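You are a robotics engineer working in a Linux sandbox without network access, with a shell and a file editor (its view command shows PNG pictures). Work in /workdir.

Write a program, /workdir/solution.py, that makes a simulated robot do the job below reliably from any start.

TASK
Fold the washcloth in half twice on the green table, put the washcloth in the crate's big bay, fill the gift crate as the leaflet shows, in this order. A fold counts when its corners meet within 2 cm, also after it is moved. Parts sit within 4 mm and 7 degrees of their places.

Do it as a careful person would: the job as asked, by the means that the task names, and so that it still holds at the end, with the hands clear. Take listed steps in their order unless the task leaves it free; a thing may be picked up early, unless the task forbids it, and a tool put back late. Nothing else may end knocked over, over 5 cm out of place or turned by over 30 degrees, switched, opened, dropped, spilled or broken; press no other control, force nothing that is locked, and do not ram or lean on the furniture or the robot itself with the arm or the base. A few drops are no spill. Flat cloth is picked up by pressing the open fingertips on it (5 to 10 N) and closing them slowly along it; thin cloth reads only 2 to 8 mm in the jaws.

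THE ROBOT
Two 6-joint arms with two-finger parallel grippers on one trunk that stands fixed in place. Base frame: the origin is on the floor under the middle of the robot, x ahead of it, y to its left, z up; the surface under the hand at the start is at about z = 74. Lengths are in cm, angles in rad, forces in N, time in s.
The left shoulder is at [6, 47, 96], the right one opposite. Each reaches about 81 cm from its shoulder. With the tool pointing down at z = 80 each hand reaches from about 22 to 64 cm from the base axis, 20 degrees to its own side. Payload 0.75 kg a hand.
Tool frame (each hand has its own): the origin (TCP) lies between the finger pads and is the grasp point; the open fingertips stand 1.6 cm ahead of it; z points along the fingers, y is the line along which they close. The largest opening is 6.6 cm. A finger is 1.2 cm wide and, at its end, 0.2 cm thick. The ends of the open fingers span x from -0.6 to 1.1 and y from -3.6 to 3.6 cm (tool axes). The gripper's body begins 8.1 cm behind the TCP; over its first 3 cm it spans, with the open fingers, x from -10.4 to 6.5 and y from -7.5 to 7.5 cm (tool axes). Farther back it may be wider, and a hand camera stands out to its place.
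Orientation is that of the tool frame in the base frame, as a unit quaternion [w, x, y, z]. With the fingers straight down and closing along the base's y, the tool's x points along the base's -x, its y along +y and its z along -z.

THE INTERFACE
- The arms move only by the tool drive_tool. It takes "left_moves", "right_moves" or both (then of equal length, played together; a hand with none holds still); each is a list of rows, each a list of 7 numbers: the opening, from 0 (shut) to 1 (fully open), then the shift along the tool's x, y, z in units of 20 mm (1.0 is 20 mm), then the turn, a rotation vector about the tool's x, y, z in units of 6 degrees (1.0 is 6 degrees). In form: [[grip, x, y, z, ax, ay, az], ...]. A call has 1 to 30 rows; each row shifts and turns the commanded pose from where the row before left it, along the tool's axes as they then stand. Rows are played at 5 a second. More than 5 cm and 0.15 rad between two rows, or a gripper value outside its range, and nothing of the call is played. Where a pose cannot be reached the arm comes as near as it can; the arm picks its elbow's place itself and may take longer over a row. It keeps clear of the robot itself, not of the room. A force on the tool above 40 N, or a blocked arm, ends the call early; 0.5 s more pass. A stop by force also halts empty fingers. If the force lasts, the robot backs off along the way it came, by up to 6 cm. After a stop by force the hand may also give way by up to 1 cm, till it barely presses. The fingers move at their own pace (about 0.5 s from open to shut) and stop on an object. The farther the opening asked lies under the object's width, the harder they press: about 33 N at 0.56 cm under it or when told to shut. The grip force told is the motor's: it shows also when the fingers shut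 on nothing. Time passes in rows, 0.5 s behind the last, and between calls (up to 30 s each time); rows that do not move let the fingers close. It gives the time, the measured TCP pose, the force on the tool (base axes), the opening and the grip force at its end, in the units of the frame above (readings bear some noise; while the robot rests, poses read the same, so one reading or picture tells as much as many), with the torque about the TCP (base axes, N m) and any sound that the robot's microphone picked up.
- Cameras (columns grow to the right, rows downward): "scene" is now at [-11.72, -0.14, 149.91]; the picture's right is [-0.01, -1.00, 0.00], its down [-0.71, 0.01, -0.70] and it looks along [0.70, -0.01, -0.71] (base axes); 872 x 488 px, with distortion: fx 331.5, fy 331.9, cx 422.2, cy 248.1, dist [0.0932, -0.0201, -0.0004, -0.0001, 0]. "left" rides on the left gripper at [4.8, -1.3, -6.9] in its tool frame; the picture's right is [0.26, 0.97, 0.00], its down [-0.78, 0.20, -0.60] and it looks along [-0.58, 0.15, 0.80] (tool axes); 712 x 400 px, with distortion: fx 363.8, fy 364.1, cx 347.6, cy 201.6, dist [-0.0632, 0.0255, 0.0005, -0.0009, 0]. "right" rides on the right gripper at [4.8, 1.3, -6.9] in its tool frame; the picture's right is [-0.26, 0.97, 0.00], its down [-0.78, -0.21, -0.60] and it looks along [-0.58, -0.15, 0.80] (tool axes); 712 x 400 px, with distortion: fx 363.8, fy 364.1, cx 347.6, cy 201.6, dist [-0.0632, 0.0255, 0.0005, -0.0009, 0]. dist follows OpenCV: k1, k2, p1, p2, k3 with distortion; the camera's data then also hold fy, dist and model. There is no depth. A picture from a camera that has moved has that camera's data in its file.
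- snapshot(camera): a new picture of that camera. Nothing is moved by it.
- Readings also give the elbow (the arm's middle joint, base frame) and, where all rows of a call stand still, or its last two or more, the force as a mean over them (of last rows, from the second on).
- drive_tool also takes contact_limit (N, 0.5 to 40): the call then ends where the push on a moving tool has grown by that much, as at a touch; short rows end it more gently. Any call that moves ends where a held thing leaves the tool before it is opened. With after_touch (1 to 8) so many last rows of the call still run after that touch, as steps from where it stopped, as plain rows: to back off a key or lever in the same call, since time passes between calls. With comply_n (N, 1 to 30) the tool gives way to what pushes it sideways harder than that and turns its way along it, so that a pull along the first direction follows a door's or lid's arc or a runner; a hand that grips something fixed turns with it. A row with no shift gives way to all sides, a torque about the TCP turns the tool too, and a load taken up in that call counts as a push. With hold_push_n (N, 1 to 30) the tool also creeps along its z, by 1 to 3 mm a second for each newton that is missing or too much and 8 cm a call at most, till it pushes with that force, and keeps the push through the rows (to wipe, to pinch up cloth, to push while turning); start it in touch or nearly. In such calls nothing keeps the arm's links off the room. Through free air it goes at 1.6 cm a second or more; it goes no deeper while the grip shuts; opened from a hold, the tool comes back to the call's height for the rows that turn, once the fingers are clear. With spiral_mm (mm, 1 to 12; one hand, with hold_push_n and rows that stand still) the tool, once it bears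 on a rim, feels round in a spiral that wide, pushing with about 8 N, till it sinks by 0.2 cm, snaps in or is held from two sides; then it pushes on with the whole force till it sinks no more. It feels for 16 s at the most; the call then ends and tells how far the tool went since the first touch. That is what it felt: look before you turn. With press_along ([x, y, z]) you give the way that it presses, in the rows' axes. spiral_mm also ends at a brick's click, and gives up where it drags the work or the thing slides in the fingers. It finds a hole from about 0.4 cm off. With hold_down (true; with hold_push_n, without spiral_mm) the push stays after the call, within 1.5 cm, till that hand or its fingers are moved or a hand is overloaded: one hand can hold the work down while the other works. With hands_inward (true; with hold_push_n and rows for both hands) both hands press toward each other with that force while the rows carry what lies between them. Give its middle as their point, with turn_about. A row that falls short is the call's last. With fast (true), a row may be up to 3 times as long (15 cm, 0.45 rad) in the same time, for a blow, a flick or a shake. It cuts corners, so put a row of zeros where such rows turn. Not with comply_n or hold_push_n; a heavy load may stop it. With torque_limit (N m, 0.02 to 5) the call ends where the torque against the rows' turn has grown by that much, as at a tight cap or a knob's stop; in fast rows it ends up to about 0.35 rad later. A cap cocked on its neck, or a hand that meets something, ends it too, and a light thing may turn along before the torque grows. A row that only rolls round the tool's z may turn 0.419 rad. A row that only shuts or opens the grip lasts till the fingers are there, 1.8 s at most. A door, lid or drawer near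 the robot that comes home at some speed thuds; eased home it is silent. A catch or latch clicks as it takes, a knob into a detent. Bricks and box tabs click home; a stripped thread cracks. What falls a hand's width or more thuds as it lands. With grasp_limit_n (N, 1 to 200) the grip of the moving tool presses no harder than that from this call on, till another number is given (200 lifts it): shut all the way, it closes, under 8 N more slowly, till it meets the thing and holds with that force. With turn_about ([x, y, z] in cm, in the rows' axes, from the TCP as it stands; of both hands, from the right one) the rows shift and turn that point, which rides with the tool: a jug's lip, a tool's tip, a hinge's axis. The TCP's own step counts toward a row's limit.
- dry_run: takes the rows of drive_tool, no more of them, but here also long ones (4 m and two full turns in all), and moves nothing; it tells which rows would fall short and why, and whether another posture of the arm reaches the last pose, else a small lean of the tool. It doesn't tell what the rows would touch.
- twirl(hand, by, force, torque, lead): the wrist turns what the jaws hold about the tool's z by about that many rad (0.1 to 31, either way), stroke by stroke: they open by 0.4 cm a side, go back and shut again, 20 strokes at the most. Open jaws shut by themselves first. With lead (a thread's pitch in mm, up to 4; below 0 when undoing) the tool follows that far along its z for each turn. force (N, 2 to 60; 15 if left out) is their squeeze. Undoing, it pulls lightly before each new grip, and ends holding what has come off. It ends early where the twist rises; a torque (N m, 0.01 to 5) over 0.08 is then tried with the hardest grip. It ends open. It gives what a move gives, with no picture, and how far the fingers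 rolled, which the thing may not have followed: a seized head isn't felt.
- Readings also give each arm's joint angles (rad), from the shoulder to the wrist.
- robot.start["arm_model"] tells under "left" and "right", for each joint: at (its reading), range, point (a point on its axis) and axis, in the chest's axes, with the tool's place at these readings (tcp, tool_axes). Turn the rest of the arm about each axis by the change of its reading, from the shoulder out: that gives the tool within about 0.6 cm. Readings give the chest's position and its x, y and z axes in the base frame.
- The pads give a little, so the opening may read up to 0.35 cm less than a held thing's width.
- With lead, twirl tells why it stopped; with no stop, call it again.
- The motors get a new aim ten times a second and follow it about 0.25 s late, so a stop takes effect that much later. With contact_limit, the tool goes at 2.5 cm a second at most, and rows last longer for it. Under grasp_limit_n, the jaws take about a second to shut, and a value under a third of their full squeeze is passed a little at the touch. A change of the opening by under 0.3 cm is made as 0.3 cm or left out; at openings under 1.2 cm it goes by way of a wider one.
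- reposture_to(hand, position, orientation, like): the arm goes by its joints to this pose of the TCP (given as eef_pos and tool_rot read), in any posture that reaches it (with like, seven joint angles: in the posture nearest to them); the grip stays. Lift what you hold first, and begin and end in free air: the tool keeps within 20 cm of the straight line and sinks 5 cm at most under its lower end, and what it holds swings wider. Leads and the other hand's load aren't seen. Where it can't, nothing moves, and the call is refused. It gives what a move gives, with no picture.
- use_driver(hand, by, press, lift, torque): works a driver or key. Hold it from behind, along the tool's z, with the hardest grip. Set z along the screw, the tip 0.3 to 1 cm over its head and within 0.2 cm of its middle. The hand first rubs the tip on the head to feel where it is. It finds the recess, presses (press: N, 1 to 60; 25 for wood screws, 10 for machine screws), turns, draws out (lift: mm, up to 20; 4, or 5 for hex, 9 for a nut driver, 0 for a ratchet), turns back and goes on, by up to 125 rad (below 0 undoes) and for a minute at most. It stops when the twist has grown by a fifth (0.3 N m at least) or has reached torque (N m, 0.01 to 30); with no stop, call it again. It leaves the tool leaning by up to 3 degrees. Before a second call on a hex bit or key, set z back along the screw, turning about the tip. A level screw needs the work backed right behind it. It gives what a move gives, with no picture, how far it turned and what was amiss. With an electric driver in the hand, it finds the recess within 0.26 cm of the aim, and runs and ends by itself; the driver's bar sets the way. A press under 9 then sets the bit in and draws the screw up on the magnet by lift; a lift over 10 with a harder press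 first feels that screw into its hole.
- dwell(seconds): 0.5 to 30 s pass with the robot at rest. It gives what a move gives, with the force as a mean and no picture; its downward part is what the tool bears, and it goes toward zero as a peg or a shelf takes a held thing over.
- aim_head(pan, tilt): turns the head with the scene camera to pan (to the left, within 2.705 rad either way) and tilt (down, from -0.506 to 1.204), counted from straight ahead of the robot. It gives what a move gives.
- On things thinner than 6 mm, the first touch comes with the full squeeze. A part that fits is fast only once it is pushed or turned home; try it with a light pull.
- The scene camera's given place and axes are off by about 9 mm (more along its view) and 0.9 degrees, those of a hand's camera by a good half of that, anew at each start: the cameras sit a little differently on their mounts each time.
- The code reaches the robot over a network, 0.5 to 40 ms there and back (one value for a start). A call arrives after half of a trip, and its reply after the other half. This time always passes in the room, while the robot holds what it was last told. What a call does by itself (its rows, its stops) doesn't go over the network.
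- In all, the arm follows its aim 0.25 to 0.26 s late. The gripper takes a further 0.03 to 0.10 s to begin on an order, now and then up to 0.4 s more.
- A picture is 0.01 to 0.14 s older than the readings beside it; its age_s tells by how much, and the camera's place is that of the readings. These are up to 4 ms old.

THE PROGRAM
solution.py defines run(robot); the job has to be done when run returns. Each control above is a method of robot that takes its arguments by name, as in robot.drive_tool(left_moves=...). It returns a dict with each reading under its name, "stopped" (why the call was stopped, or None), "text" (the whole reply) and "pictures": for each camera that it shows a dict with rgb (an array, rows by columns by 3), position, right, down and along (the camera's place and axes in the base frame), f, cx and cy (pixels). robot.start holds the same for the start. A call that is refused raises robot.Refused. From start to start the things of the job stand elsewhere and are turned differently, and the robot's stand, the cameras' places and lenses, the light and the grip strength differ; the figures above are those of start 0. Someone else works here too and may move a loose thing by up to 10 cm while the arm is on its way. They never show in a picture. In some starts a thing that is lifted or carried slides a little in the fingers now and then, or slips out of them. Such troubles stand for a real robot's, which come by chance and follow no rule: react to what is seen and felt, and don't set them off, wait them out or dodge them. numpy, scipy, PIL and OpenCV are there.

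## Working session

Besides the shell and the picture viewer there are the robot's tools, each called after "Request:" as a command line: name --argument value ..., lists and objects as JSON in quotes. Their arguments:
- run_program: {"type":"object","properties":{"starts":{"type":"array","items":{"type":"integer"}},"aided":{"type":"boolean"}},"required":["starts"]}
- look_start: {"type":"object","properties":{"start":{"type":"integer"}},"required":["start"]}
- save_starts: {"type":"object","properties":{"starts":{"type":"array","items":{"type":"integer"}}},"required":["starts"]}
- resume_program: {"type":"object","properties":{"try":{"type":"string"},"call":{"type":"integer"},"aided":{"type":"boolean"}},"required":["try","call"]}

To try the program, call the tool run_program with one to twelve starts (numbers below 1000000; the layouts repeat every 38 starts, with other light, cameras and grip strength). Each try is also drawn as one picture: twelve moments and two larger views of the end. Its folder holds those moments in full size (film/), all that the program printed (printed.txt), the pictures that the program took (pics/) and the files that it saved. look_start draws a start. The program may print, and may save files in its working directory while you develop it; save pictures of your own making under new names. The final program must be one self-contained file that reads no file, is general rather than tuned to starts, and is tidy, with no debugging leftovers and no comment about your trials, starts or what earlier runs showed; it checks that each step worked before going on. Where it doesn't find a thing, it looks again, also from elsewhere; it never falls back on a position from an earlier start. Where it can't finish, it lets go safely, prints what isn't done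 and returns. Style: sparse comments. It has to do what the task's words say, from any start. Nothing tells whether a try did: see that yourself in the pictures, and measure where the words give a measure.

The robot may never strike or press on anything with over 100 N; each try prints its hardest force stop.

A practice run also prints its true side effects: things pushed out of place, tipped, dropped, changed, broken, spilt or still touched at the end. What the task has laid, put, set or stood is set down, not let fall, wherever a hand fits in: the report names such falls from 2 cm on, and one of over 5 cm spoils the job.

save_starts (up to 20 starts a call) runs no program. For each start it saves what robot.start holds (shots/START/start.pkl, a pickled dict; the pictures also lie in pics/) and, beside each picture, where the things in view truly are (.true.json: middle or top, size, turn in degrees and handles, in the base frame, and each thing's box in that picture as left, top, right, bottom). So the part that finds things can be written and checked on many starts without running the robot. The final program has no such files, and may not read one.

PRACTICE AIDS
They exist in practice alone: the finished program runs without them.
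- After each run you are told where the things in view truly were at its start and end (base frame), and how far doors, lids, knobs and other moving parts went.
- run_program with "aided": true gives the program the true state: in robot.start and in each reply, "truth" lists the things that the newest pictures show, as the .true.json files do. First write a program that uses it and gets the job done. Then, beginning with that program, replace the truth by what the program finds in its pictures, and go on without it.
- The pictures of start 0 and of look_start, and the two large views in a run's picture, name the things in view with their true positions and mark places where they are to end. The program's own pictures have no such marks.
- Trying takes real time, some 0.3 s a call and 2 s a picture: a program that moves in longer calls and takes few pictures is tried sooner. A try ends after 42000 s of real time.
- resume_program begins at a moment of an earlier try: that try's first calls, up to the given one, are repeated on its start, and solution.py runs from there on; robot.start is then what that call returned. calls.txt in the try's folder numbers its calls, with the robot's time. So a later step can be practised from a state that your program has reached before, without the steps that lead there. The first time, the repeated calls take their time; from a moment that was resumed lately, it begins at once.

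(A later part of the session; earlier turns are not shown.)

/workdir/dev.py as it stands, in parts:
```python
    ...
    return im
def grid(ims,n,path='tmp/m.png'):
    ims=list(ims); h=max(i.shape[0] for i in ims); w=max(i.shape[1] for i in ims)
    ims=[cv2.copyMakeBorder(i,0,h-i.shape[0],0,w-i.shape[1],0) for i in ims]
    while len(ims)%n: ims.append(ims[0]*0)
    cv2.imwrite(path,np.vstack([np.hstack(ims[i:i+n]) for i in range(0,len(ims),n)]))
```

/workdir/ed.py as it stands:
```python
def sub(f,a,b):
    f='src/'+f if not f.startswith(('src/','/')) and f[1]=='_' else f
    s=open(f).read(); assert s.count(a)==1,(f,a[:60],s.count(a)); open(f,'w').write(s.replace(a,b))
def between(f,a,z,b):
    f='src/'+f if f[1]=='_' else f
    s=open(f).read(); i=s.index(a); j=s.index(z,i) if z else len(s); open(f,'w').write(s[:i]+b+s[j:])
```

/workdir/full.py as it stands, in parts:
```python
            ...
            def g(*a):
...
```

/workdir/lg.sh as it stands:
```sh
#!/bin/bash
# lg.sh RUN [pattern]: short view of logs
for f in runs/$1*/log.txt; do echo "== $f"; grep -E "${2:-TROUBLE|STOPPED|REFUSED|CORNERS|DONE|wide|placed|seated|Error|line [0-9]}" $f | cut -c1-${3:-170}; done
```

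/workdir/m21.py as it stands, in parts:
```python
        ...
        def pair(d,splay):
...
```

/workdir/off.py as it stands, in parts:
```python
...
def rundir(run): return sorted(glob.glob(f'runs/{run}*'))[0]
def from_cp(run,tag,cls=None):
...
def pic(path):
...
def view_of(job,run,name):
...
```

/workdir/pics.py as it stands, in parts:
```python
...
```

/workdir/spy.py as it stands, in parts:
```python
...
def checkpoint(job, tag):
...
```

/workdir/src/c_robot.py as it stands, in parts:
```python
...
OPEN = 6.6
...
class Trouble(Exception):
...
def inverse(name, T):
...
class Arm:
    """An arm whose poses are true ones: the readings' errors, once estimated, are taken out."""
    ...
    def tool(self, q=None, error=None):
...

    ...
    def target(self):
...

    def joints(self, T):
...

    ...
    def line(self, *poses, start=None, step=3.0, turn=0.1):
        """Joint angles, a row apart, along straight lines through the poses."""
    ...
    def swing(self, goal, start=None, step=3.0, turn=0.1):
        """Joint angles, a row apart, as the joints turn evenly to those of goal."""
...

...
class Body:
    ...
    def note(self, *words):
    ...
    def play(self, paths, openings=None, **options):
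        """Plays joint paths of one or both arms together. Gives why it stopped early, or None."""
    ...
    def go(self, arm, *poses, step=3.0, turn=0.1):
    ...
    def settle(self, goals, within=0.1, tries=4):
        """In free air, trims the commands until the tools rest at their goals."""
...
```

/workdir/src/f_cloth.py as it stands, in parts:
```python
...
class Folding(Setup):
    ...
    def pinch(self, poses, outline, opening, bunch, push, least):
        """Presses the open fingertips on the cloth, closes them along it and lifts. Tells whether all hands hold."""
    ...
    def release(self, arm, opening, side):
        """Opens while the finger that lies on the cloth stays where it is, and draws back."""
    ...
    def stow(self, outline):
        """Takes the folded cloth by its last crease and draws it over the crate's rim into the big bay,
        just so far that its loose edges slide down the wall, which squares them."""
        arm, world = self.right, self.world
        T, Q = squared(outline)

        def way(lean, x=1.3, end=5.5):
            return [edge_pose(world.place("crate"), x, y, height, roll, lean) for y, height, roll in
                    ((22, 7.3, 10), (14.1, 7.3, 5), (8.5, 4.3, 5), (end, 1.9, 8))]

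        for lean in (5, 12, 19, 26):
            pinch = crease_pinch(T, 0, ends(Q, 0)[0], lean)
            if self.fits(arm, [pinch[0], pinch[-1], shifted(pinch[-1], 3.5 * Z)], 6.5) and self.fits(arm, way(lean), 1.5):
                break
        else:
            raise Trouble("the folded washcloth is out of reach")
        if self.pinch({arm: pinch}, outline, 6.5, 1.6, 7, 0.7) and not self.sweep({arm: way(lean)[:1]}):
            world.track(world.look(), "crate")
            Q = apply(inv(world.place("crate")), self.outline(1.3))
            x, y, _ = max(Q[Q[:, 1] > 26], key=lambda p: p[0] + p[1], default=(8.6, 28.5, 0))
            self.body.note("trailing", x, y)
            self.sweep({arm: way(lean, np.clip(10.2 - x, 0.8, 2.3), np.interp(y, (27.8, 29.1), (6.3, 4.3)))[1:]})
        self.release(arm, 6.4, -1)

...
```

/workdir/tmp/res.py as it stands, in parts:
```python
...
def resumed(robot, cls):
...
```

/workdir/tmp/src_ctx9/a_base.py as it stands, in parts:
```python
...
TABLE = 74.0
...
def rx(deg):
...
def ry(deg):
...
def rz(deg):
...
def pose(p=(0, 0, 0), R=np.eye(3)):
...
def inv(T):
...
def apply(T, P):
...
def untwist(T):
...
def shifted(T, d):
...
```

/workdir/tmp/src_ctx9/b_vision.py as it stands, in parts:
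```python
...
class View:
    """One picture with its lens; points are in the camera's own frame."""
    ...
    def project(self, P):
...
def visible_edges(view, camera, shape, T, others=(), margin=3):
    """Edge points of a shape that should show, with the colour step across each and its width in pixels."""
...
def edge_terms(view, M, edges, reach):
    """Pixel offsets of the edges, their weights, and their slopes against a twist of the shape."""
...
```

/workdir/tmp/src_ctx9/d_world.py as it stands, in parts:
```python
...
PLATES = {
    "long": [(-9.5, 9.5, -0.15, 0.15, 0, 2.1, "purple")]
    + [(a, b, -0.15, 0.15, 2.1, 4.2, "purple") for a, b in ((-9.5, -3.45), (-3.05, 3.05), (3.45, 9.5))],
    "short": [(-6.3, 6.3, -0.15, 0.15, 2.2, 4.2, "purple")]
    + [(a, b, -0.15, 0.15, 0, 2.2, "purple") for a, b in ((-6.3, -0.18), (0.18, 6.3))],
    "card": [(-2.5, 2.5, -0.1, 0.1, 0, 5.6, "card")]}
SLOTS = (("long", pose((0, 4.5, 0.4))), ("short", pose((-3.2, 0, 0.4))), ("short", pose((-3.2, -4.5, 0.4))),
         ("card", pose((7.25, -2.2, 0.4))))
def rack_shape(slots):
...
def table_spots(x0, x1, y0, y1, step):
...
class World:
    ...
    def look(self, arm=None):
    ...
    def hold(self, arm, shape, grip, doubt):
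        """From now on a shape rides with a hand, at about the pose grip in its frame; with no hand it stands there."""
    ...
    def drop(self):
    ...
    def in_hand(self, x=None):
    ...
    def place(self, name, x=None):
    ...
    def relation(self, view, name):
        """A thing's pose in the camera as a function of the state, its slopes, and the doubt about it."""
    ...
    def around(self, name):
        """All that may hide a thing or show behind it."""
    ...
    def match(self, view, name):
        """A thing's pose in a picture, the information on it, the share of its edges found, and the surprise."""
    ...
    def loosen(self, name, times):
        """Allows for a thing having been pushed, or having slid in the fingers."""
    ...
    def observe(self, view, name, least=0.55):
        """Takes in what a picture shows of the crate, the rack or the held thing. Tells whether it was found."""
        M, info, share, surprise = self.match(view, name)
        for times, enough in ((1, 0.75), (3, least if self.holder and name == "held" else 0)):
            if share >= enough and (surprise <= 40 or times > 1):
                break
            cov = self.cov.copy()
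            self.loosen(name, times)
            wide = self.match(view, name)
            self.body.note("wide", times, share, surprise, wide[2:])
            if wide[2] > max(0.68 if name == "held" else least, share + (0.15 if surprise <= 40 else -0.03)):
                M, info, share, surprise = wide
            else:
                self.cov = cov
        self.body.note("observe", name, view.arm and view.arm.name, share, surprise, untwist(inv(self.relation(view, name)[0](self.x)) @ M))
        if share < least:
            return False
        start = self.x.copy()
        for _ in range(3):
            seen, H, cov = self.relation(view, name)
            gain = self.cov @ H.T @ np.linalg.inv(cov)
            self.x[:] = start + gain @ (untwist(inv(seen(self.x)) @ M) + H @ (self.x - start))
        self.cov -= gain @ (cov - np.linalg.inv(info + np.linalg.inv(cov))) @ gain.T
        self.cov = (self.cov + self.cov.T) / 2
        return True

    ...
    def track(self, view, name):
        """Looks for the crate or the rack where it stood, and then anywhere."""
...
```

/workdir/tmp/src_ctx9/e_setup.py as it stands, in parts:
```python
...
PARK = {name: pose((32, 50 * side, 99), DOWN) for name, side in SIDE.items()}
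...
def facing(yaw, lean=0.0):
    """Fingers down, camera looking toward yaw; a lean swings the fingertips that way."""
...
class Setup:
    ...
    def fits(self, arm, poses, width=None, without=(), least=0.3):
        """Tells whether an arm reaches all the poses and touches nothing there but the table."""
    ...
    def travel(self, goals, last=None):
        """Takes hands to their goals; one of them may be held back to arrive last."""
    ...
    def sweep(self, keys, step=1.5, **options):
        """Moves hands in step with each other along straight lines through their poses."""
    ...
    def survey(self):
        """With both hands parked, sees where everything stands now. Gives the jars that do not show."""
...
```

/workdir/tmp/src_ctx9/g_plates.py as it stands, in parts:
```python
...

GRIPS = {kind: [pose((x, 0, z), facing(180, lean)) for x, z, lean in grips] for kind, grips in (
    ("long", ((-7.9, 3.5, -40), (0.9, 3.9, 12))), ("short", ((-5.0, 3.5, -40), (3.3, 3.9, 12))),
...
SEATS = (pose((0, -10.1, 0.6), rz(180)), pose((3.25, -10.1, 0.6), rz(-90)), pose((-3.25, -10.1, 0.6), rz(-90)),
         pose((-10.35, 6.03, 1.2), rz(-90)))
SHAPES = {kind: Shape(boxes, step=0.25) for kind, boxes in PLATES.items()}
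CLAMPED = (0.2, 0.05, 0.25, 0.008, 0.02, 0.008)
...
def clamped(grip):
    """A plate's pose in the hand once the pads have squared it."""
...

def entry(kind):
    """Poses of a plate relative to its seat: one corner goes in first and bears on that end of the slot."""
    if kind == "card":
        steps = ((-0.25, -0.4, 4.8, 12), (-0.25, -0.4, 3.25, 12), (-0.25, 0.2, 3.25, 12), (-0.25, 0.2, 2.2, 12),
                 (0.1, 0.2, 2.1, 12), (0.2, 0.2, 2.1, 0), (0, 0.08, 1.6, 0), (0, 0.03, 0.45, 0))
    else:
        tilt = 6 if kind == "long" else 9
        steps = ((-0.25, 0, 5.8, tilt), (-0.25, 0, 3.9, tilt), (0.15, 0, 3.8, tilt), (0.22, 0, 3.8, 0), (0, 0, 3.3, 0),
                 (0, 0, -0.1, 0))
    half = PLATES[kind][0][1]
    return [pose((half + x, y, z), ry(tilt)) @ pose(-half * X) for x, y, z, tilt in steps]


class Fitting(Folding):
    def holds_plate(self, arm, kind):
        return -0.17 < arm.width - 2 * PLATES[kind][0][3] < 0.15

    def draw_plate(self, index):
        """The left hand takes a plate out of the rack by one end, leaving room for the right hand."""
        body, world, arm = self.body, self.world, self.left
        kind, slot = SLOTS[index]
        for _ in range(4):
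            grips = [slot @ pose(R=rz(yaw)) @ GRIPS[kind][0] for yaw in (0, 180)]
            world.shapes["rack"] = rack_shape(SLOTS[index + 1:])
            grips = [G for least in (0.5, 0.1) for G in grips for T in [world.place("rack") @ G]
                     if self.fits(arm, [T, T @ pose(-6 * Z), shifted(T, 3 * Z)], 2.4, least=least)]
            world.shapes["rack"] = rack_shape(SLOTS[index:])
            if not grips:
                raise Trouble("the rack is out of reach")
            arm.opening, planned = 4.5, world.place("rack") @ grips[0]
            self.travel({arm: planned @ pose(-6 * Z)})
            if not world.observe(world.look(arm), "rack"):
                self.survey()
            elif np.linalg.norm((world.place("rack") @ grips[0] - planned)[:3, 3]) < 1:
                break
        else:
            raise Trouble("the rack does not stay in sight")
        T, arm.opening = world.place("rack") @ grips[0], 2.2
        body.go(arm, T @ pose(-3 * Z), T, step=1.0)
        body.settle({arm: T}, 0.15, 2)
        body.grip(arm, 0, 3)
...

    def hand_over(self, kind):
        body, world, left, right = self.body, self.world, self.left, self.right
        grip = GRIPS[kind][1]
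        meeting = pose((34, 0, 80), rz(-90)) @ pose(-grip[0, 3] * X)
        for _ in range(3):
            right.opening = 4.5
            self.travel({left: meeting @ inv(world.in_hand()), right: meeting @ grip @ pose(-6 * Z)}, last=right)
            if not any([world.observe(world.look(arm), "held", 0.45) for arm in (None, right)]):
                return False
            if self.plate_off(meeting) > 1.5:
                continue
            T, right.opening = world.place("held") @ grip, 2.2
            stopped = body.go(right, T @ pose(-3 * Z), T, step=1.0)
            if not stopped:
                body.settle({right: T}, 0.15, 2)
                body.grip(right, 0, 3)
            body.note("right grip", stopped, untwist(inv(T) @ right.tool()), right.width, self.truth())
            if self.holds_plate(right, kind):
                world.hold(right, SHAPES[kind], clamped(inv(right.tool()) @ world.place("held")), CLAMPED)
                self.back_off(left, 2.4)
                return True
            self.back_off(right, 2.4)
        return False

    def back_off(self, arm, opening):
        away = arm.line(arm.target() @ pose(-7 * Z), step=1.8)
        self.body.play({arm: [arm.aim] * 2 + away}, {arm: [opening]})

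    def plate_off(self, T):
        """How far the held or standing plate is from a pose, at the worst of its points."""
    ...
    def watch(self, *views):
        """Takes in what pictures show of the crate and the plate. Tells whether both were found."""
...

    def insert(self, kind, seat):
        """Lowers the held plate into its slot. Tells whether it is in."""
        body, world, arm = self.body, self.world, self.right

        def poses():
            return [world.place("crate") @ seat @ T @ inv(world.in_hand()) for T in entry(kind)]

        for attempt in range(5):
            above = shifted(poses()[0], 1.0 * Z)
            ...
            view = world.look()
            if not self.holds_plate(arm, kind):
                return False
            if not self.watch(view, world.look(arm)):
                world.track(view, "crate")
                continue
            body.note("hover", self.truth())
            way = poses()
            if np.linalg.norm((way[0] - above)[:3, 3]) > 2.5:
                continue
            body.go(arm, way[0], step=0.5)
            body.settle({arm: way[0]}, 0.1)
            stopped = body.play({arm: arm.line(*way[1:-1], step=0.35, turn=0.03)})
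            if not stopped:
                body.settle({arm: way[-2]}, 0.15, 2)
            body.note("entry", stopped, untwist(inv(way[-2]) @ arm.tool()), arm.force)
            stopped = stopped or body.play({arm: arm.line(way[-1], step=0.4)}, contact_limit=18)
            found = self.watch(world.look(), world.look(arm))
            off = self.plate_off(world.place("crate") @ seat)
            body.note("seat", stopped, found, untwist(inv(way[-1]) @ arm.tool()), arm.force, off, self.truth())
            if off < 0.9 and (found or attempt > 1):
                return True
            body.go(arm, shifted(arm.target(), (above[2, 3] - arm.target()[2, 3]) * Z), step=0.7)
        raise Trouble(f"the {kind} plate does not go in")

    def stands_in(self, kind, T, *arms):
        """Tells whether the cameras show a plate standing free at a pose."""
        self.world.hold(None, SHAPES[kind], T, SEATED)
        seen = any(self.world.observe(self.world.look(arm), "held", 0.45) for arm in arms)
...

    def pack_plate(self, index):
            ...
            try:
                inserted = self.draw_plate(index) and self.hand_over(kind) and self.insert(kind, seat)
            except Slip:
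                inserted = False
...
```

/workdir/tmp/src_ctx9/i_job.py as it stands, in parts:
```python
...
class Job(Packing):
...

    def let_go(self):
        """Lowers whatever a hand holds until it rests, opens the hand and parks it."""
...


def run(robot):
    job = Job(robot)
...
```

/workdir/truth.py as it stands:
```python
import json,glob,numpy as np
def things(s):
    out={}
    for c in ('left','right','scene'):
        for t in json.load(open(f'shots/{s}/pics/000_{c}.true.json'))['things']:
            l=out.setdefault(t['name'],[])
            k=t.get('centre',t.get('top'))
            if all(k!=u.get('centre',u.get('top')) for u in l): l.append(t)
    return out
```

```bash
cd /workdir && cat > t40.py <<'E'
from off import *
job=from_cp('050_start54','trouble11',Job); w=job.world; arm=job.left
for n in ('339_left','351_left'):
    p=pic(f'{rundir("050_start54")}/pics/{n}.png'); 
    v0=View(p); 
    # arm pose from the picture's told camera
    base=Arm('left'); T=v0.told@inv(base.mount); arm.q=inverse('left',T)
    v=view_of(job,'050_start54',n)
    for times in (0,0.2,0.35,0.5,1,2):
        cov=w.cov.copy(); w.loosen('rack',times); M,info,share,sur=w.match(v,'rack'); print(n,times,round(share,2),round(sur,1),untwist(inv(w.relation(v,'rack')[0](w.x))@M)); w.cov=cov
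E
python3 t40.py; python3 pics.py 050_start54 2 1 339_left 141_left 2>&1 | tail -1; ls runs/050_start54/pics/*left.png
```

```text
339_left 0 0.03 1.8 [ 0.21 -0.01  0.13 -0.   -0.01 -0.  ]
339_left 0.2 0.2 19.8 [ 0.19  1.32  0.12  0.   -0.    0.03]
339_left 0.35 0.37 4.8 [ 0.29  0.75  0.   -0.   -0.    0.04]
339_left 0.5 0.37 2.6 [ 0.3   0.75 -0.   -0.   -0.    0.04]
339_left 1 0.37 0.7 [ 0.3   0.75 -0.   -0.   -0.    0.05]
339_left 2 0.55 1.7 [ 0.18  0.7   0.15  0.   -0.01  0.02]
351_left 0 0.03 1.5 [ 0.19 -0.    0.13 -0.   -0.01 -0.  ]
351_left 0.2 0.61 8.3 [ 0.17  0.71  0.15  0.   -0.    0.03]
351_left 0.35 0.35 5.7 [ 0.28  0.75 -0.02 -0.    0.    0.05]
351_left 0.5 0.35 3.2 [ 0.29  0.75 -0.05 -0.    0.    0.05]
351_left 1 0.31 1.0 [ 0.3   0.75 -0.05 -0.    0.    0.06]
351_left 2 0.61 1.3 [ 0.18  0.7   0.14  0.   -0.01  0.03]
1
runs/050_start54/pics/000_left.png
runs/050_start54/pics/004_left.png
runs/050_start54/pics/010_left.png
runs/050_start54/pics/014_left.png
runs/050_start54/pics/018_left.png
runs/050_start54/pics/023_left.png
runs/050_start54/pics/100_left.png
runs/050_start54/pics/133_left.png
runs/050_start54/pics/164_left.png
runs/050_start54/pics/168_left.png
runs/050_start54/pics/339_left.png
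runs/050_start54/pics/343_left.png
runs/050_start54/pics/347_left.png
runs/050_start54/pics/351_left.png
```

```bash
cd /workdir && cat >> t40.py <<'E'
cov=w.cov.copy(); w.loosen('rack',2); M,info,share,sur=w.match(v,'rack'); 
P,D,step,width=visible_edges(v,w.place('rack')@inv(M),w.shapes['rack'],w.place('rack'),w.around('rack'))
off_,clear,J=edge_terms(v,M,(P,D,step,width),2)
im=cv2.resize(v.rgb[...,::-1].copy(),None,fx=2,fy=2)
for uv,c,o in zip(v.project(apply(M,P)),clear,off_): cv2.circle(im,tuple((2*uv+.5).round().astype(int).tolist()),3,(0,255,0) if c>.15 and abs(o)<1 else (0,0,255),-1)
cv2.imwrite('tmp/m.png',im); print(len(P))
E
python3 t40.py | tail -1
```

```text
75
```

View /workdir/tmp/m.png

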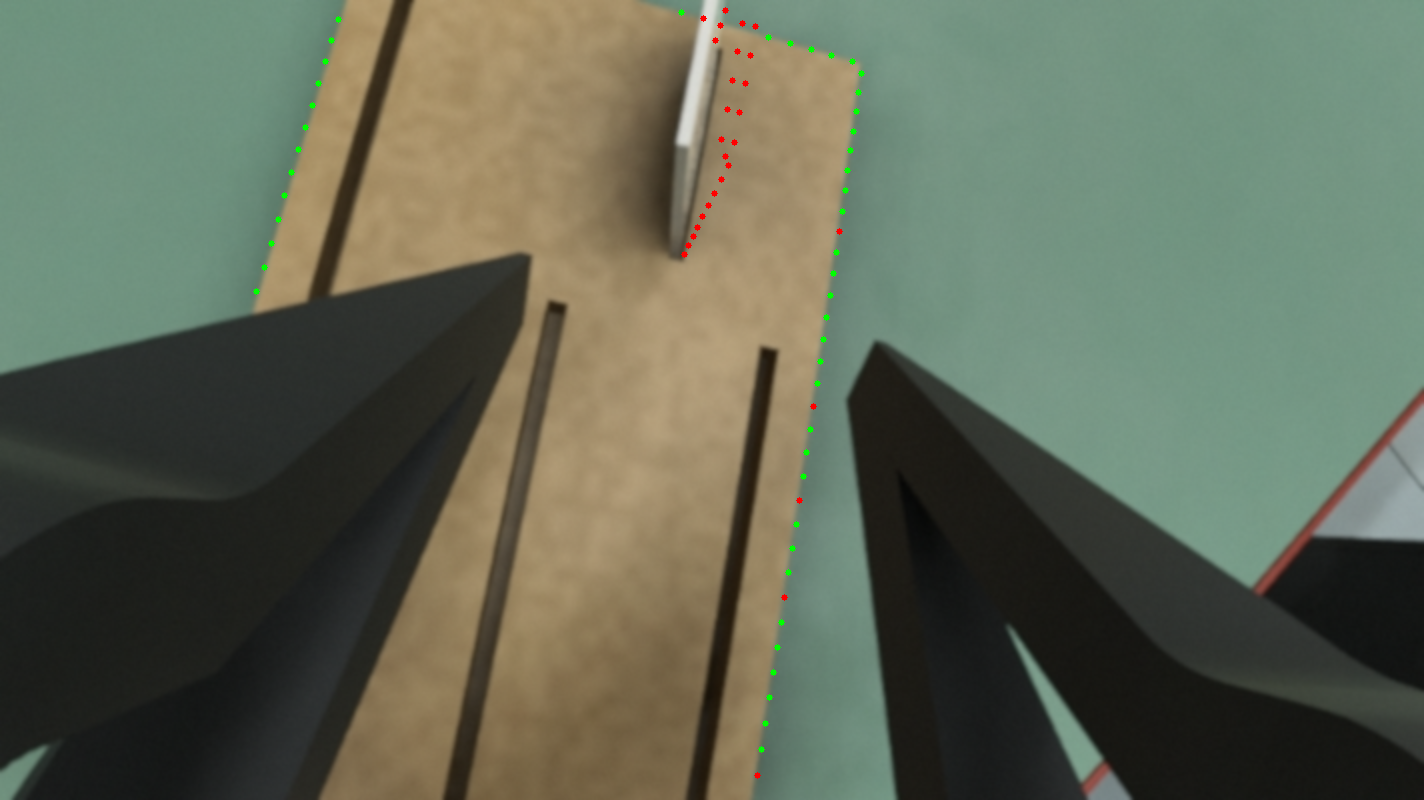

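```bash
cd /workdir && python3 - <<'E'
from ed import *
between('d_world.py','''        M, info, share, surprise = self.match(view, name)
        for times, enough''','''        self.body.note("observe"''','''        M, info, share, surprise = self.match(view, name)
        limit = 12 if view.arm or name == "held" else 4
        stages = ((0.3, 0.75), (1, 0.65)) if name != "held" else ((1, 0.75), (3, least))[:2 if self.holder else 1]
        for times, enough in stages:
            if share >= enough and surprise <= limit:
                break
            cov = self.cov.copy()
            self.loosen(name, times)
            wide = self.match(view, name)
            self.body.note("wide", times, share, surprise, wide[2:])
            if wide[2] > max(0.68 if name == "held" else least, share + (0.15 if surprise <= limit else -0.03)):
                M, info, share, surprise = wide
            else:
                self.cov = cov
''')
between('g_plates.py','GRIPS = {','SEATS =','''# Pairs of grips, the left hand's and the right hand's: place along the plate, height, lean
GRIPS = {kind: [[pose((x, 0, z), facing(180, lean)) for x, z, lean in pair] for pair in pairs] for kind, *pairs in (
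    ("long", ((-7.9, 3.5, -40), (0.9, 3.9, 12))),
    ("short", ((-5.0, 3.5, -40), (3.3, 3.9, 12)), ((-1.6, 3.8, -40), (3.3, 3.9, 26))),
    ("card", ((-2.2, 3.3, -45), (1.6, 5.4, 20))))}
''')
between('g_plates.py','def entry(kind):','    def hand_over','''def entry(kind):
    """Poses of a plate relative to its seat: one corner goes in first and bears on that end of the slot.
    The card is also pressed flat against the crate's wall."""
    if kind == "card":
        end, steps = -1, ((-0.6, -0.45, 4.8, 12, 3), (-0.6, -0.45, 3.4, 12, 3), (-0.6, 0.3, 3.4, 12, 3),
                          (-0.6, 0.3, 2.2, 12, 3), (0.3, 0.3, 2.2, 12, 3), (0.55, 0.35, 2.2, 2, 2),
                          (0.5, 0.3, 1.7, -1.5, 1), (0.05, 0.08, 1.2, 0, 0), (0, 0.03, 0.45, 0, 0))
    else:
        tilt = 6 if kind == "long" else 9
        end, steps = 1, ((-0.25, 0, 5.8, tilt, 0), (-0.25, 0, 3.9, tilt, 0), (0.15, 0, 3.8, tilt, 0),
                         (0.22, 0, 3.8, 0, 0), (0, 0, 3.3, 0, 0), (0, 0, -0.1, 0, 0))
    half = PLATES[kind][0][1]
    return [pose((end * (half + x), y, z), rx(roll) @ ry(end * tilt)) @ pose(-end * half * X)
            for x, y, z, tilt, roll in steps]


class Fitting(Folding):
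    def holds_plate(self, arm, kind):
        return -0.17 < arm.width - 2 * PLATES[kind][0][3] < 0.15

    def rack_grips(self, index):
        """The plate's frame in the rack, taken from either end, and the pair of grips that the left hand has room for."""
        world, (kind, slot) = self.world, SLOTS[index]
        world.shapes["rack"] = rack_shape(SLOTS[index + 1:])
        found = [(frame, pair) for least in (0.5, 0.25) for pair in GRIPS[kind] for frame in (slot, slot @ pose(R=rz(180)))
                 for T in [world.place("rack") @ frame @ pair[0]]
                 if self.fits(self.left, [T, T @ pose(-2.5 * Z), T @ pose(-5.5 * Z), shifted(T, 3 * Z)], 2.4, least=least)]
        world.shapes["rack"] = rack_shape(SLOTS[index:])
        if not found:
            raise Trouble("the rack is out of reach")
        return found[0]

    def sees_rack(self):
        """Plates may lean in their slots; then the bare rack is matched."""
        world = self.world
        view, full = world.look(self.left), world.shapes["rack"]
        if world.observe(view, "rack", 0.65):
            return True
        world.shapes["rack"] = rack_shape(())
        found = world.observe(view, "rack")
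        world.shapes["rack"] = full
        return found

    def draw_plate(self, index):
        """The left hand takes a plate out of the rack. Gives the grip that this leaves for the right hand."""
        body, world, arm = self.body, self.world, self.left
        kind = SLOTS[index][0]
        for _ in range(5):
            frame, (grip, other) = self.rack_grips(index)
            arm.opening, planned = 4.5, world.place("rack") @ frame @ grip
            self.travel({arm: planned @ pose(-5.5 * Z)})
            if not self.sees_rack():
                self.survey()
                continue
            T = world.place("rack") @ frame @ grip
            if np.linalg.norm((T - planned)[:3, 3]) > 1:
                continue
            arm.opening = 2.2
            stopped = body.go(arm, T @ pose(-3 * Z), T, step=1.0)
            if not stopped:
                body.settle({arm: T}, 0.15, 2)
                if np.linalg.norm((T - arm.tool())[:3, 3]) < 0.6:
                    break
            self.back_off(arm, 2.4)
        else:
            raise Trouble("the hand does not get to the plate in the rack")
        body.grip(arm, 0, 3)
        body.note("left grip", frame[0, 0], grip[0, 3], untwist(inv(T) @ arm.tool()), arm.width)
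        world.hold(arm, SHAPES[kind], clamped(inv(arm.tool()) @ T @ inv(grip)), CLAMPED)
        world.shapes["rack"] = rack_shape(SLOTS[index + 1:])
        world.loosen("rack", 0.05)
        out = arm.line(shifted(T, 1.5 * Z), step=0.5)
        if self.holds_plate(arm, kind):
            body.play({arm: out + arm.line(shifted(T, 5 * Z), start=out[-1], step=2.0)})
        body.note("drawn", arm.width, self.truth())
        return other

''')
sub('g_plates.py','''    def hand_over(self, kind):
        body, world, left, right = self.body, self.world, self.left, self.right
        grip = GRIPS[kind][1]
''','''    def hand_over(self, kind, grip):
        body, world, left, right = self.body, self.world, self.left, self.right
''')
sub('g_plates.py','''                inserted = self.draw_plate(index) and self.hand_over(kind) and self.insert(kind, seat)
''','''                grip = self.draw_plate(index)
                inserted = self.holds_plate(self.left, kind) and self.hand_over(kind, grip) and self.insert(kind, seat)
''')
between('g_plates.py','''            stopped = body.play({arm: arm.line(*way[1:-1]''','''            found = self.watch(world.look(), world''','''            entered = -2 if kind == "card" else -1
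            stopped = body.play({arm: arm.line(*way[1:entered], step=0.35, turn=0.03)})
            if not stopped and kind != "card":
                body.settle({arm: way[-2]}, 0.15, 2)
            body.note("entry", stopped, untwist(inv(way[entered - 1]) @ arm.tool()), arm.force)
            stopped = stopped or body.play({arm: arm.line(*way[entered:], step=0.4)}, contact_limit=18)
''')
sub('g_plates.py','''            if np.linalg.norm((way[0] - above)[:3, 3]) > 2.5:
                continue
''','''            if np.linalg.norm((way[0] - above)[:3, 3]) > 2.5:
                continue
''')
sub('f_cloth.py','''        if self.pinch({arm: pinch}, outline, 6.5, 1.6, 7, 0.7) and''','''        end = 5.5
        if self.pinch({arm: pinch}, outline, 6.5, 1.6, 7, 0.7) and''')
sub('f_cloth.py','''            self.sweep({arm: way(lean, np.clip(10.2 - x, 0.8, 2.3), np.interp(y, (27.8, 29.1), (6.3, 4.3)))[1:]})
        self.release(arm, 6.4, -1)''','''            end = np.interp(y, (27.8, 29.1, 30.2), (6.3, 4.3, 3.2))
            self.sweep({arm: way(lean, np.clip(10.2 - x, 0.8, 2.3), end)[1:]})
        self.release(arm, 6.4, max(-1, (1.7 - end) / 2.5))''')
between('i_job.py','    def let_go(self):','def run(robot)','''    def set_down(self, arm):
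        """Lowers what a hand holds onto the nearest free spot of the table."""
        world, T = self.world, arm.target()
        if world.holder is arm and arm.width > 0.04:
            low = shifted(T, Z * (TABLE - apply(T, arm.load)[:, 2].min()))
            shifts = (table_spots(world.front + 6, 64, -45, 45, 3) - low[:3, 3]) * (1, 1, 0)
            poses = (shifted(low, d) for d in shifts[np.argsort(np.linalg.norm(shifts, axis=1))])
            goal = next((U for U in poses if self.fits(arm, [U, shifted(U, 4 * Z)], OPEN, least=1.5)), None)
            if goal is not None:
                self.travel({arm: shifted(goal, 4 * Z)})
            self.body.play({arm: arm.line(low if goal is None else goal, step=0.5)}, contact_limit=15)

    def open_hand(self, arm):
        if arm.opening == 0:
            self.back_off(arm, min(OPEN, arm.width + 1.2))
        if self.world.holder is arm:
            self.world.drop()

    def let_go(self):
        for arm, action in product(self.arms, (self.set_down, self.open_hand, self.park)):
            try:
                action(arm)
            except (Trouble, self.body.robot.Refused):
                continue


''')
sub('g_plates.py','''        away = arm.line(arm.target() @ pose(-7 * Z), step=1.8)
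''','''        away = arm.swing(arm.joints(arm.target() @ pose(-7 * Z)), step=1.8) if False else arm.line(arm.target() @ pose(-7 * Z), step=1.8)
''') if False else None
E
grep -n "back_off" src/*.py; sed -n 330,420p runs/050_start55/log.txt | cut -c1-200 | grep -v -E "observe|wide" | head -5; grep -n -A40 "CHECKPOINT s10" runs/050_start55/log.txt | cut -c1-210
```

```text
src/g_plates.py:87:            self.back_off(arm, 2.4)
src/g_plates.py:119:                self.back_off(left, 2.4)
src/g_plates.py:121:            self.back_off(right, 2.4)
src/g_plates.py:124:    def back_off(self, arm, opening):
src/g_plates.py:194:            self.back_off(arm, 1.4)
src/i_job.py:28:            self.back_off(arm, min(OPEN, arm.width + 1.2))
295 CHECKPOINT s9 call 295
297 jar black [ 68.8  -20.78  74.  ] 1.11
297 fit [ 68.85 -20.79  73.99] 0.88
304 at jar None [ 0.02 -0.01 -0.08  0.   -0.    0.01] [-7.7 -3.2  1.2]
305 jar grip [-0.07  0.   -0.04  0.   -0.    0.01] 5.06
362:336 CHECKPOINT s10 call 336
363-338 observe rack left 0.87 3.41 [-0.04 -0.03  0.13 -0.   -0.    0.  ]
364-342 left grip [ 0.13  0.09  0.05  0.    0.01 -0.01] 0.09
365-343 drawn 0.09 (true [-1.1 63.6  8.1] est [-1.1  63.47  8.07] yaw -114.00 -114.70 tilt 1 0.40 crate [ 38.3 -30.1])
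366-345 observe held None 0.95 3.87 [-0.03 -0.13 -0.28 -0.    0.03 -0.  ]
367-346 observe held right 0.98 1.92 [ 0.11  0.17 -0.2   0.    0.01  0.  ]
368-350 right grip None [-0.06 -0.01  0.03 -0.    0.   -0.  ] 0.09 (true [-3.9 31.3  8.3] est [-3.89 31.19  8.4 ] yaw -91.00 -90.70 tilt 5 2.40 crate [ 38.3 -30.1])
369-354 observe crate None 0.97 0.33 [-0.03 -0.05 -0.   -0.    0.   -0.  ]
370-354 wide 1 0.70 0.51 (0.71 0.16)
371-354 observe held None 0.70 0.51 [ 0.13 -0.08  0.03 -0.    0.    0.  ]
372-354 observe crate right 1.00 2.05 [-0.05 -0.17 -0.02 -0.    0.   -0.  ]
373-354 observe held right 0.83 1.50 [-0.1   0.01  0.1   0.    0.   -0.01]
374-354 hover (true [-10.7   5.8  10. ] est [-10.71   5.53  10.11] yaw -90.00 -90.20 tilt 14 12.10 crate [ 38.3 -30.1])
375-362 entry None [-0.33 -0.16  0.01  0.01 -0.   -0.  ] [ 0.1 -2.9 -0.1]
376-363 STOPPED drive_tool stopped in row 2 (right hand): the force on the tool changed by as much as was asked; the commanded pose now lies on the row's line, as far along as the tool got
377-365 observe crate None 0.93 7.98 [ 0.14  0.18  0.03  0.   -0.   -0.  ]
378-365 wide 1 0.43 0.12 (0.45 0.25)
379-365 wide 3 0.43 0.12 (0.69 1.95)
380-365 observe held None 0.69 1.95 [-1.49 -0.03 -0.35 -0.    0.38 -0.  ]
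381-365 wide 1 0.55 1.05 (0.69 7.12)
382-365 observe crate right 0.55 1.05 [ 0.15  0.03  0.1   0.   -0.01 -0.  ]
383-365 wide 1 0.42 1.22 (0.41 0.86)
384-365 wide 3 0.42 1.22 (0.47 0.29)
385-365 observe held right 0.42 1.22 [ 0.23  0.08  0.09  0.01 -0.05  0.  ]
386-365 seat stopped in row 2 (right hand): the force on the tool changed by as much as was asked; the commanded pose now lies on the row's line, as far along as the tool got True [-0.54 -0.13 -0.89  0.   -0.  
387-370 observe crate None 0.95 7.72 [ 0.16  0.16  0.04  0.   -0.   -0.  ]
388-370 wide 1 0.61 2.13 (0.62 1.21)
389-370 observe held None 0.61 2.13 [ 0.33 -0.09  0.03 -0.   -0.09  0.  ]
390-370 observe crate right 0.85 2.11 [ 0.09  0.1   0.07  0.   -0.   -0.  ]
391-370 wide 1 0.45 0.78 (0.70 1.43)
392-370 observe held right 0.70 1.43 [-0.43  0.07  0.08  0.    0.09  0.  ]
393-370 hover (true [-10.78   5.41  11.2 ] est [-10.6    5.86  10.48] yaw -90.00 -89.50 tilt 13 12.70 crate [ 38.48 -29.9 ])
394-376 entry None [-0.52 -0.07 -0.11  0.01 -0.01 -0.  ] [3.9 7.9 5.8]
395-377 STOPPED drive_tool stopped in row 3 (right hand): the force on the tool changed by as much as was asked; the commanded pose now lies on the row's line, as far along as the tool got
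396-379 observe crate None 0.93 7.50 [ 0.13  0.16  0.03  0.   -0.   -0.  ]
397-379 observe held None 0.77 0.27 [ 0.07 -0.05 -0.02  0.    0.    0.  ]
398-379 wide 1 0.00 0.00 (0.00 0.00)
399-379 observe crate right 0.00 0.00 [0. 0. 0. 0. 0. 0.]
400-379 wide 1 0.00 0.00 (0.32 1.44)
401-379 wide 3 0.00 0.00 (0.55 18.63)
402-379 observe held right 0.00 0.00 [ 0.  0. -0.  0.  0. -0.]
```

```bash
cd /workdir && python3 - <<'E'
from ed import *
sub('i_job.py','''        if arm.opening == 0:
            self.back_off(arm, min(OPEN, arm.width + 1.2))
        if self.world.holder is arm:
            self.world.drop()
''','''        if self.world.holder is arm:
            self.world.drop()
        if arm.opening == 0:
            self.body.grip(arm, min(OPEN, arm.width + 1.2))
            self.body.go(arm, arm.target() @ pose(-7 * Z), step=1.8)
''')
between('g_plates.py','    def insert(self','    def stands_in','''    def enter(self, kind, way):
        body, arm = self.body, self.right
        body.go(arm, way[0], step=0.5)
        body.settle({arm: way[0]}, 0.1)
        entered = -2 if kind == "card" else -1
        stopped = body.go(arm, *way[1:entered], step=0.35, turn=0.03)
        if not stopped and kind != "card":
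            body.settle({arm: way[-2]}, 0.15, 2)
        body.note("entry", stopped, untwist(inv(way[entered - 1]) @ arm.tool()), arm.force)
        stopped = stopped or body.play({arm: arm.line(*way[entered:], step=0.4)}, contact_limit=18)
        body.note("entered", stopped, untwist(inv(way[-1]) @ arm.tool()), arm.force)

    def insert(self, kind, seat):
        """Lowers the held plate into its slot. Tells whether it is in."""
        body, world, arm = self.body, self.world, self.right

        def poses():
            return [world.place("crate") @ seat @ T @ inv(world.in_hand()) for T in entry(kind)]

        for attempt in range(5):
            above = shifted(poses()[0], 1.0 * Z)
            self.travel({arm: above, self.left: PARK["left"]})
            view = world.look()
            if not self.holds_plate(arm, kind):
                return False
            if not self.watch(view, world.look(arm)):
                world.track(view, "crate")
                continue
            body.note("hover", self.truth())
            way = poses()
            if np.linalg.norm((way[0] - above)[:3, 3]) > 2.5:
                continue
            self.enter(kind, way)
            found = self.watch(world.look(), world.look(arm))
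            off = self.plate_off(world.place("crate") @ seat)
            body.note("seat", found, off, self.truth())
            if off < 0.9 and (found or attempt > 1):
                return True
            body.go(arm, shifted(arm.target(), (above[2, 3] - arm.target()[2, 3]) * Z), step=0.7)
        raise Trouble(f"the {kind} plate does not go in")

''')
E
cat > m30.py <<'E'
@guarded
def run(robot):
    job=resumed(robot,Job); w,body,arm=job.world,job.body,job.right; seat=SEATS[3]
    grip=job.draw_plate(3); job.hand_over('card',grip); checkpoint(job,'card')
    for dx,dy,dz,tilt,yaw in ((0,0,0,0,0),(.3,0,0,0,0),(-.3,0,0,0,0),(0,-.2,0,0,0),(0,0,0,2.5,0),(0,0,0,-2.5,0),(0,0,0,0,1.2),(0,0,0,0,-1.2),(0,.15,-.2,0,0)):
        P=pose((dx,dy,dz),rz(yaw)); g=pose((1.6,0,5.4)); Q=g@pose(R=ry(tilt))@inv(g)
        poses=lambda: [w.place('crate')@seat@P@T@Q@inv(w.in_hand()) for T in entry('card')]
        above=shifted(poses()[0],Z); job.travel({arm:above,job.left:PARK['left']})
        w.loosen('held',0.2); job.watch(w.look(),w.look(arm)); note('TEST',dx,dy,dz,tilt,yaw,job.truth())
        way=poses(); job.enter('card',way); note('RESULT',job.truth())
        body.go(arm,shifted(arm.target(),4*Z),step=0.7)
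    job.insert('card',seat); w.drop(); job.back_off(arm,1.4); job.stands_in('card',w.place('crate')@seat,arm,None)
E
./res.sh 050_start55 s10 && ./build.sh spy.py tmp/res.py kit.py full.py m30.py
```

```text
resume runs/050_start55 call 336
2085 solution.py
```

Request:
resume_program --try "runs/050_start55" --call 336 --aided true

```text
start 55: the program ran to its end; ended at 647 s after 134 calls; force stops 0; side effects: gc card is still touched; picture: runs/051_start55/film.png
truly, at the start (base frame, cm): washcloth middle [40.4, 4.0, 74.4], its own corners [[25.5, 18.6, 74.3], [25.5, -10.8, 74.3], [54.8, -10.5, 74.4], [55.3, 18.5, 74.3]], 99% lying open; green table top [65.5, -3.0, 74.0], turned -90.0 degrees; crate's big bay top [38.3, -23.3, 74.6], turned -90.0 degrees; long divider middle [46.2, 37.1, 76.5], turned -115.0 degrees; short divider middle [43.5, 41.9, 76.5], turned -115.0 degrees; short divider middle [39.4, 43.8, 76.5], turned -115.0 degrees; gift card middle [37.1, 33.4, 77.2], turned -115.0 degrees; bath oil bottle middle [71.6, -49.0, 78.9], turned 128.0 degrees; bath foam bottle middle [59.5, -47.2, 78.9], turned 89.0 degrees; bath salt jar middle [69.2, -34.8, 77.7], turned -129.0 degrees; body scrub jar middle [54.9, -54.1, 77.7], turned -99.0 degrees; body butter jar middle [56.3, -23.1, 77.2], turned -170.0 degrees; clay mask jar middle [69.3, -21.5, 77.2], turned -15.0 degrees; gift crate middle [38.0, -30.0, 76.6], turned -90.0 degrees; divider rack middle [42.2, 39.0, 74.7], turned -115.0 degrees; gift leaflet middle [72.9, 10.2, 87.3], turned -90.0 degrees
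truly, at the end (base frame, cm): washcloth middle [40.0, -20.7, 76.0], its own corners [[46.4, -13.8, 76.4], [46.6, -14.7, 78.2], [46.5, -13.8, 78.4], [46.8, -13.8, 77.5]], 24% lying open; green table top [65.5, -3.0, 74.0], turned -90.0 degrees; crate's big bay top [38.0, -23.4, 74.6], turned -89.0 degrees; short divider middle [41.5, -40.2, 76.7], turned -89.0 degrees; gift card middle [27.0, -24.0, 83.3], turned -91.0 degrees; bath oil bottle middle [44.5, -36.8, 79.5], turned 85.0 degrees; bath foam bottle middle [44.8, -43.2, 79.5], turned 29.0 degrees; body scrub jar middle [38.2, -43.5, 78.3], turned -136.0 degrees; clay mask jar middle [31.8, -43.6, 77.8], turned -81.0 degrees; gift crate middle [37.8, -30.1, 76.6], turned -89.0 degrees; divider rack middle [42.1, 39.0, 74.7], turned -115.0 degrees
, in go
    return self.play({arm: arm.line(*poses, step=step, turn=turn)})
                           ~~~~~~~~^^^^^^^^^^^^^^^^^^^^^^^^^^^^^^
  File "solution.py", line 539, in line
    raise Trouble(f"the {self.name} arm cannot follow a path")
<run_path>.Trouble: the right arm cannot follow a path
```

```bash
cd /workdir; ./lg.sh 051 "TEST|RESULT|entry|entered|STOPPED|grip|CHECK|File" 230
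```

```text
== runs/051_start55/log.txt
342 left grip 1.00 -2.20 [ 0.03  0.06  0.16 -0.    0.   -0.  ] 0.09
350 right grip None [-0.06 -0.01  0.07 -0.   -0.01 -0.  ] 0.09 (true [-4.  31.3  8.2] est [-3.98 31.17  8.31] yaw -90.00 -90.60 tilt 5 2.10 crate [ 38.3 -30.1])
351 CHECKPOINT card call 351
354 TEST 0 0 0 0 0 (true [-10.9   6.3   9.7] est [-10.86   6.31   9.75] yaw -90.00 -90.40 tilt 9 11.50 crate [ 38.3 -30.1])
358 entry None [ 0.19  0.13 -0.23 -0.    0.01  0.01] [-2.7 -8.6  7.3]
359 entered None [-0.2   0.04 -0.28  0.01 -0.   -0.  ] [ 0.2 -0.1  2.2]
359 RESULT (true [-10.4   6.    4.7] est [-10.34   6.14   4.79] yaw -90.00 -90.00 tilt 1 0.50 crate [ 38.3 -30. ])
363 TEST 0.30 0 0 0 0 (true [-11.1   5.7  10.3] est [-11.13   5.63  10.31] yaw -91.00 -90.60 tilt 13 13.10 crate [ 38.2 -30.1])
366 entry None [ 0.25  0.22 -0.11 -0.01  0.01  0.  ] [-3.9 -2.4  4.9]
367 entered None [-0.13  0.11 -0.13  0.   -0.   -0.  ] [2.  3.2 2. ]
367 RESULT (true [-10.4   6.    4.6] est [-10.43   5.82   4.63] yaw -90.00 -89.80 tilt 1 0.30 crate [ 38.2 -30.1])
371 TEST -0.30 0 0 0 0 (true [-10.9   6.4  10.1] est [-10.92   6.75   9.91] yaw -91.00 -90.90 tilt 12 12.00 crate [ 38.1 -30.1])
377 entry None [ 0.36  0.05 -0.25 -0.    0.01 -0.  ] [-3.4 -7.4  6.8]
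378 entered None [-0.04 -0.13 -0.18  0.01 -0.   -0.  ] [-0.3  0.4  1.8]
378 RESULT (true [-10.3   6.    4.7] est [-10.17   6.3    4.64] yaw -90.00 -89.90 tilt 1 0.40 crate [ 38.1 -30.1])
382 TEST 0 -0.20 0 0 0 (true [-11.2   5.6  10.4] est [-11.26   5.68  10.34] yaw -90.00 -90.40 tilt 13 12.50 crate [ 38.1 -30.1])
388 entry None [ 0.35 -0.01 -0.04  0.    0.01 -0.  ] [-1.3 -1.7  3.7]
389 entered None [ 0.   -0.14 -0.01  0.01  0.    0.  ] [1.  1.9 2.9]
389 RESULT (true [-10.3   6.    4.5] est [-10.36   6.01   4.45] yaw -90.00 -90.20 tilt 1 0.40 crate [ 38.1 -30.1])
393 TEST 0 0 0 2.50 0 (true [-10.9   5.9  10.3] est [-10.89   5.98  10.15] yaw -91.00 -90.90 tilt 10 10.00 crate [ 38.1 -30.1])
397 entry None [ 0.42  0.04  0.01 -0.01  0.01  0.  ] [-4.3 -7.6  5. ]
398 entered None [-0.06 -0.13  0.03 -0.   -0.01 -0.  ] [ 0.5 -0.7  1.8]
398 RESULT (true [-10.3   6.    4.6] est [-10.19   6.23   4.53] yaw -90.00 -89.80 tilt 1 2.90 crate [ 38.2 -30. ])
402 TEST 0 0 0 -2.50 0 (true [-11.    5.6  10. ] est [-11.05   5.87   9.92] yaw -91.00 -90.80 tilt 20 16.50 crate [ 38.1 -30. ])
408 entry None [-0.01  0.08 -0.12 -0.01 -0.    0.  ] [-3.9 -2.8  4.6]
409 entered None [-0.36 -0.1  -0.29  0.   -0.01 -0.  ] [-3.4 -4.  11.5]
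409 RESULT (true [-10.3   6.    4.9] est [-10.2    6.18   4.79] yaw -90.00 -90.10 tilt 3 2.00 crate [ 38.2 -30. ])
413 TEST 0 0 0 0 1.20 (true [-10.61   6.29  10.3 ] est [-10.57   7.43  10.14] yaw -90.00 -90.50 tilt 12 9.40 crate [ 38.02 -30.2 ])
419 entry None [-1.07  0.06 -0.51  0.01 -0.02  0.  ] [-6.4  0.6 21.3]
420 entered None [-2.03 -0.12 -0.95  0.02 -0.04 -0.01] [-8.   7.9 29.7]
420 RESULT (true [-10.31   6.08   6.  ] est [-10.18   7.73   6.17] yaw -89.00 -88.80 tilt 19 2.80 crate [ 38.02 -30.2 ])
424 TEST 0 0 0 0 -1.20 (true [-11.04   4.69  10.7 ] est [-11.03   3.87  10.43] yaw -93.00 -92.30 tilt 30 9.10 crate [ 38.02 -30.2 ])
428 entry None [ 0.35 -0.   -0.2  -0.01  0.01 -0.  ] [-4.8 -9.8 14. ]
429 STOPPED drive_tool stopped in row 4 (right hand): the force on the tool changed by as much as was asked; the commanded pose now lies on the row's line, as far along as the tool got
429 entered stopped in row 4 (right hand): the force on the tool changed by as much as was asked; the commanded pose now lies on the row's line, as far along as the tool got [-0.13 -0.05 -0.88  0.    0.   -0.  ] [ 0.   0.7 -0.8]
429 RESULT (true [-10.31   6.48   5.8 ] est [-10.27   5.88   5.32] yaw -90.00 -91.20 tilt 23 0.20 crate [ 38.02 -30.1 ])
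434 TEST 0 0.15 -0.20 0 0 (true [-11.     6.69  10.6 ] est [-10.94   6.07  10.1 ] yaw -91.00 -91.00 tilt 35 18.30 crate [ 38.02 -30.1 ])
440 entry None [ 0.29  0.18 -0.12 -0.    0.    0.  ] [-6.7 -8.6 11.8]
441 STOPPED drive_tool stopped in row 4 (right hand): the force on the tool changed by as much as was asked; the commanded pose now lies on the row's line, as far along as the tool got
441 entered stopped in row 4 (right hand): the force on the tool changed by as much as was asked; the commanded pose now lies on the row's line, as far along as the tool got [-0.49  0.06 -0.87  0.   -0.01 -0.  ] [0.2 2.3 0.6]
441 RESULT (true [-10.4    6.58   5.9 ] est [-10.21   6.15   5.24] yaw -89.00 -90.10 tilt 18 0.40 crate [ 38.12 -30.1 ])
458 entry None [-0.75  0.02 -0.24  0.01 -0.01  0.01] [-9.3 -7.3 26.6]
459 entered None [-1.52 -0.2  -0.36  0.01 -0.04 -0.  ] [-9.1 -4.  33.8]
  File "solution.py", line 2022, in run
  File "solution.py", line 2085, in run
  File "solution.py", line 1620, in insert
  File "solution.py", line 1593, in enter
    stopped = body.go(arm, *way[1:entered], step=0.35, turn=0.03)
  File "solution.py", line 664, in go
  File "solution.py", line 539, in line
```

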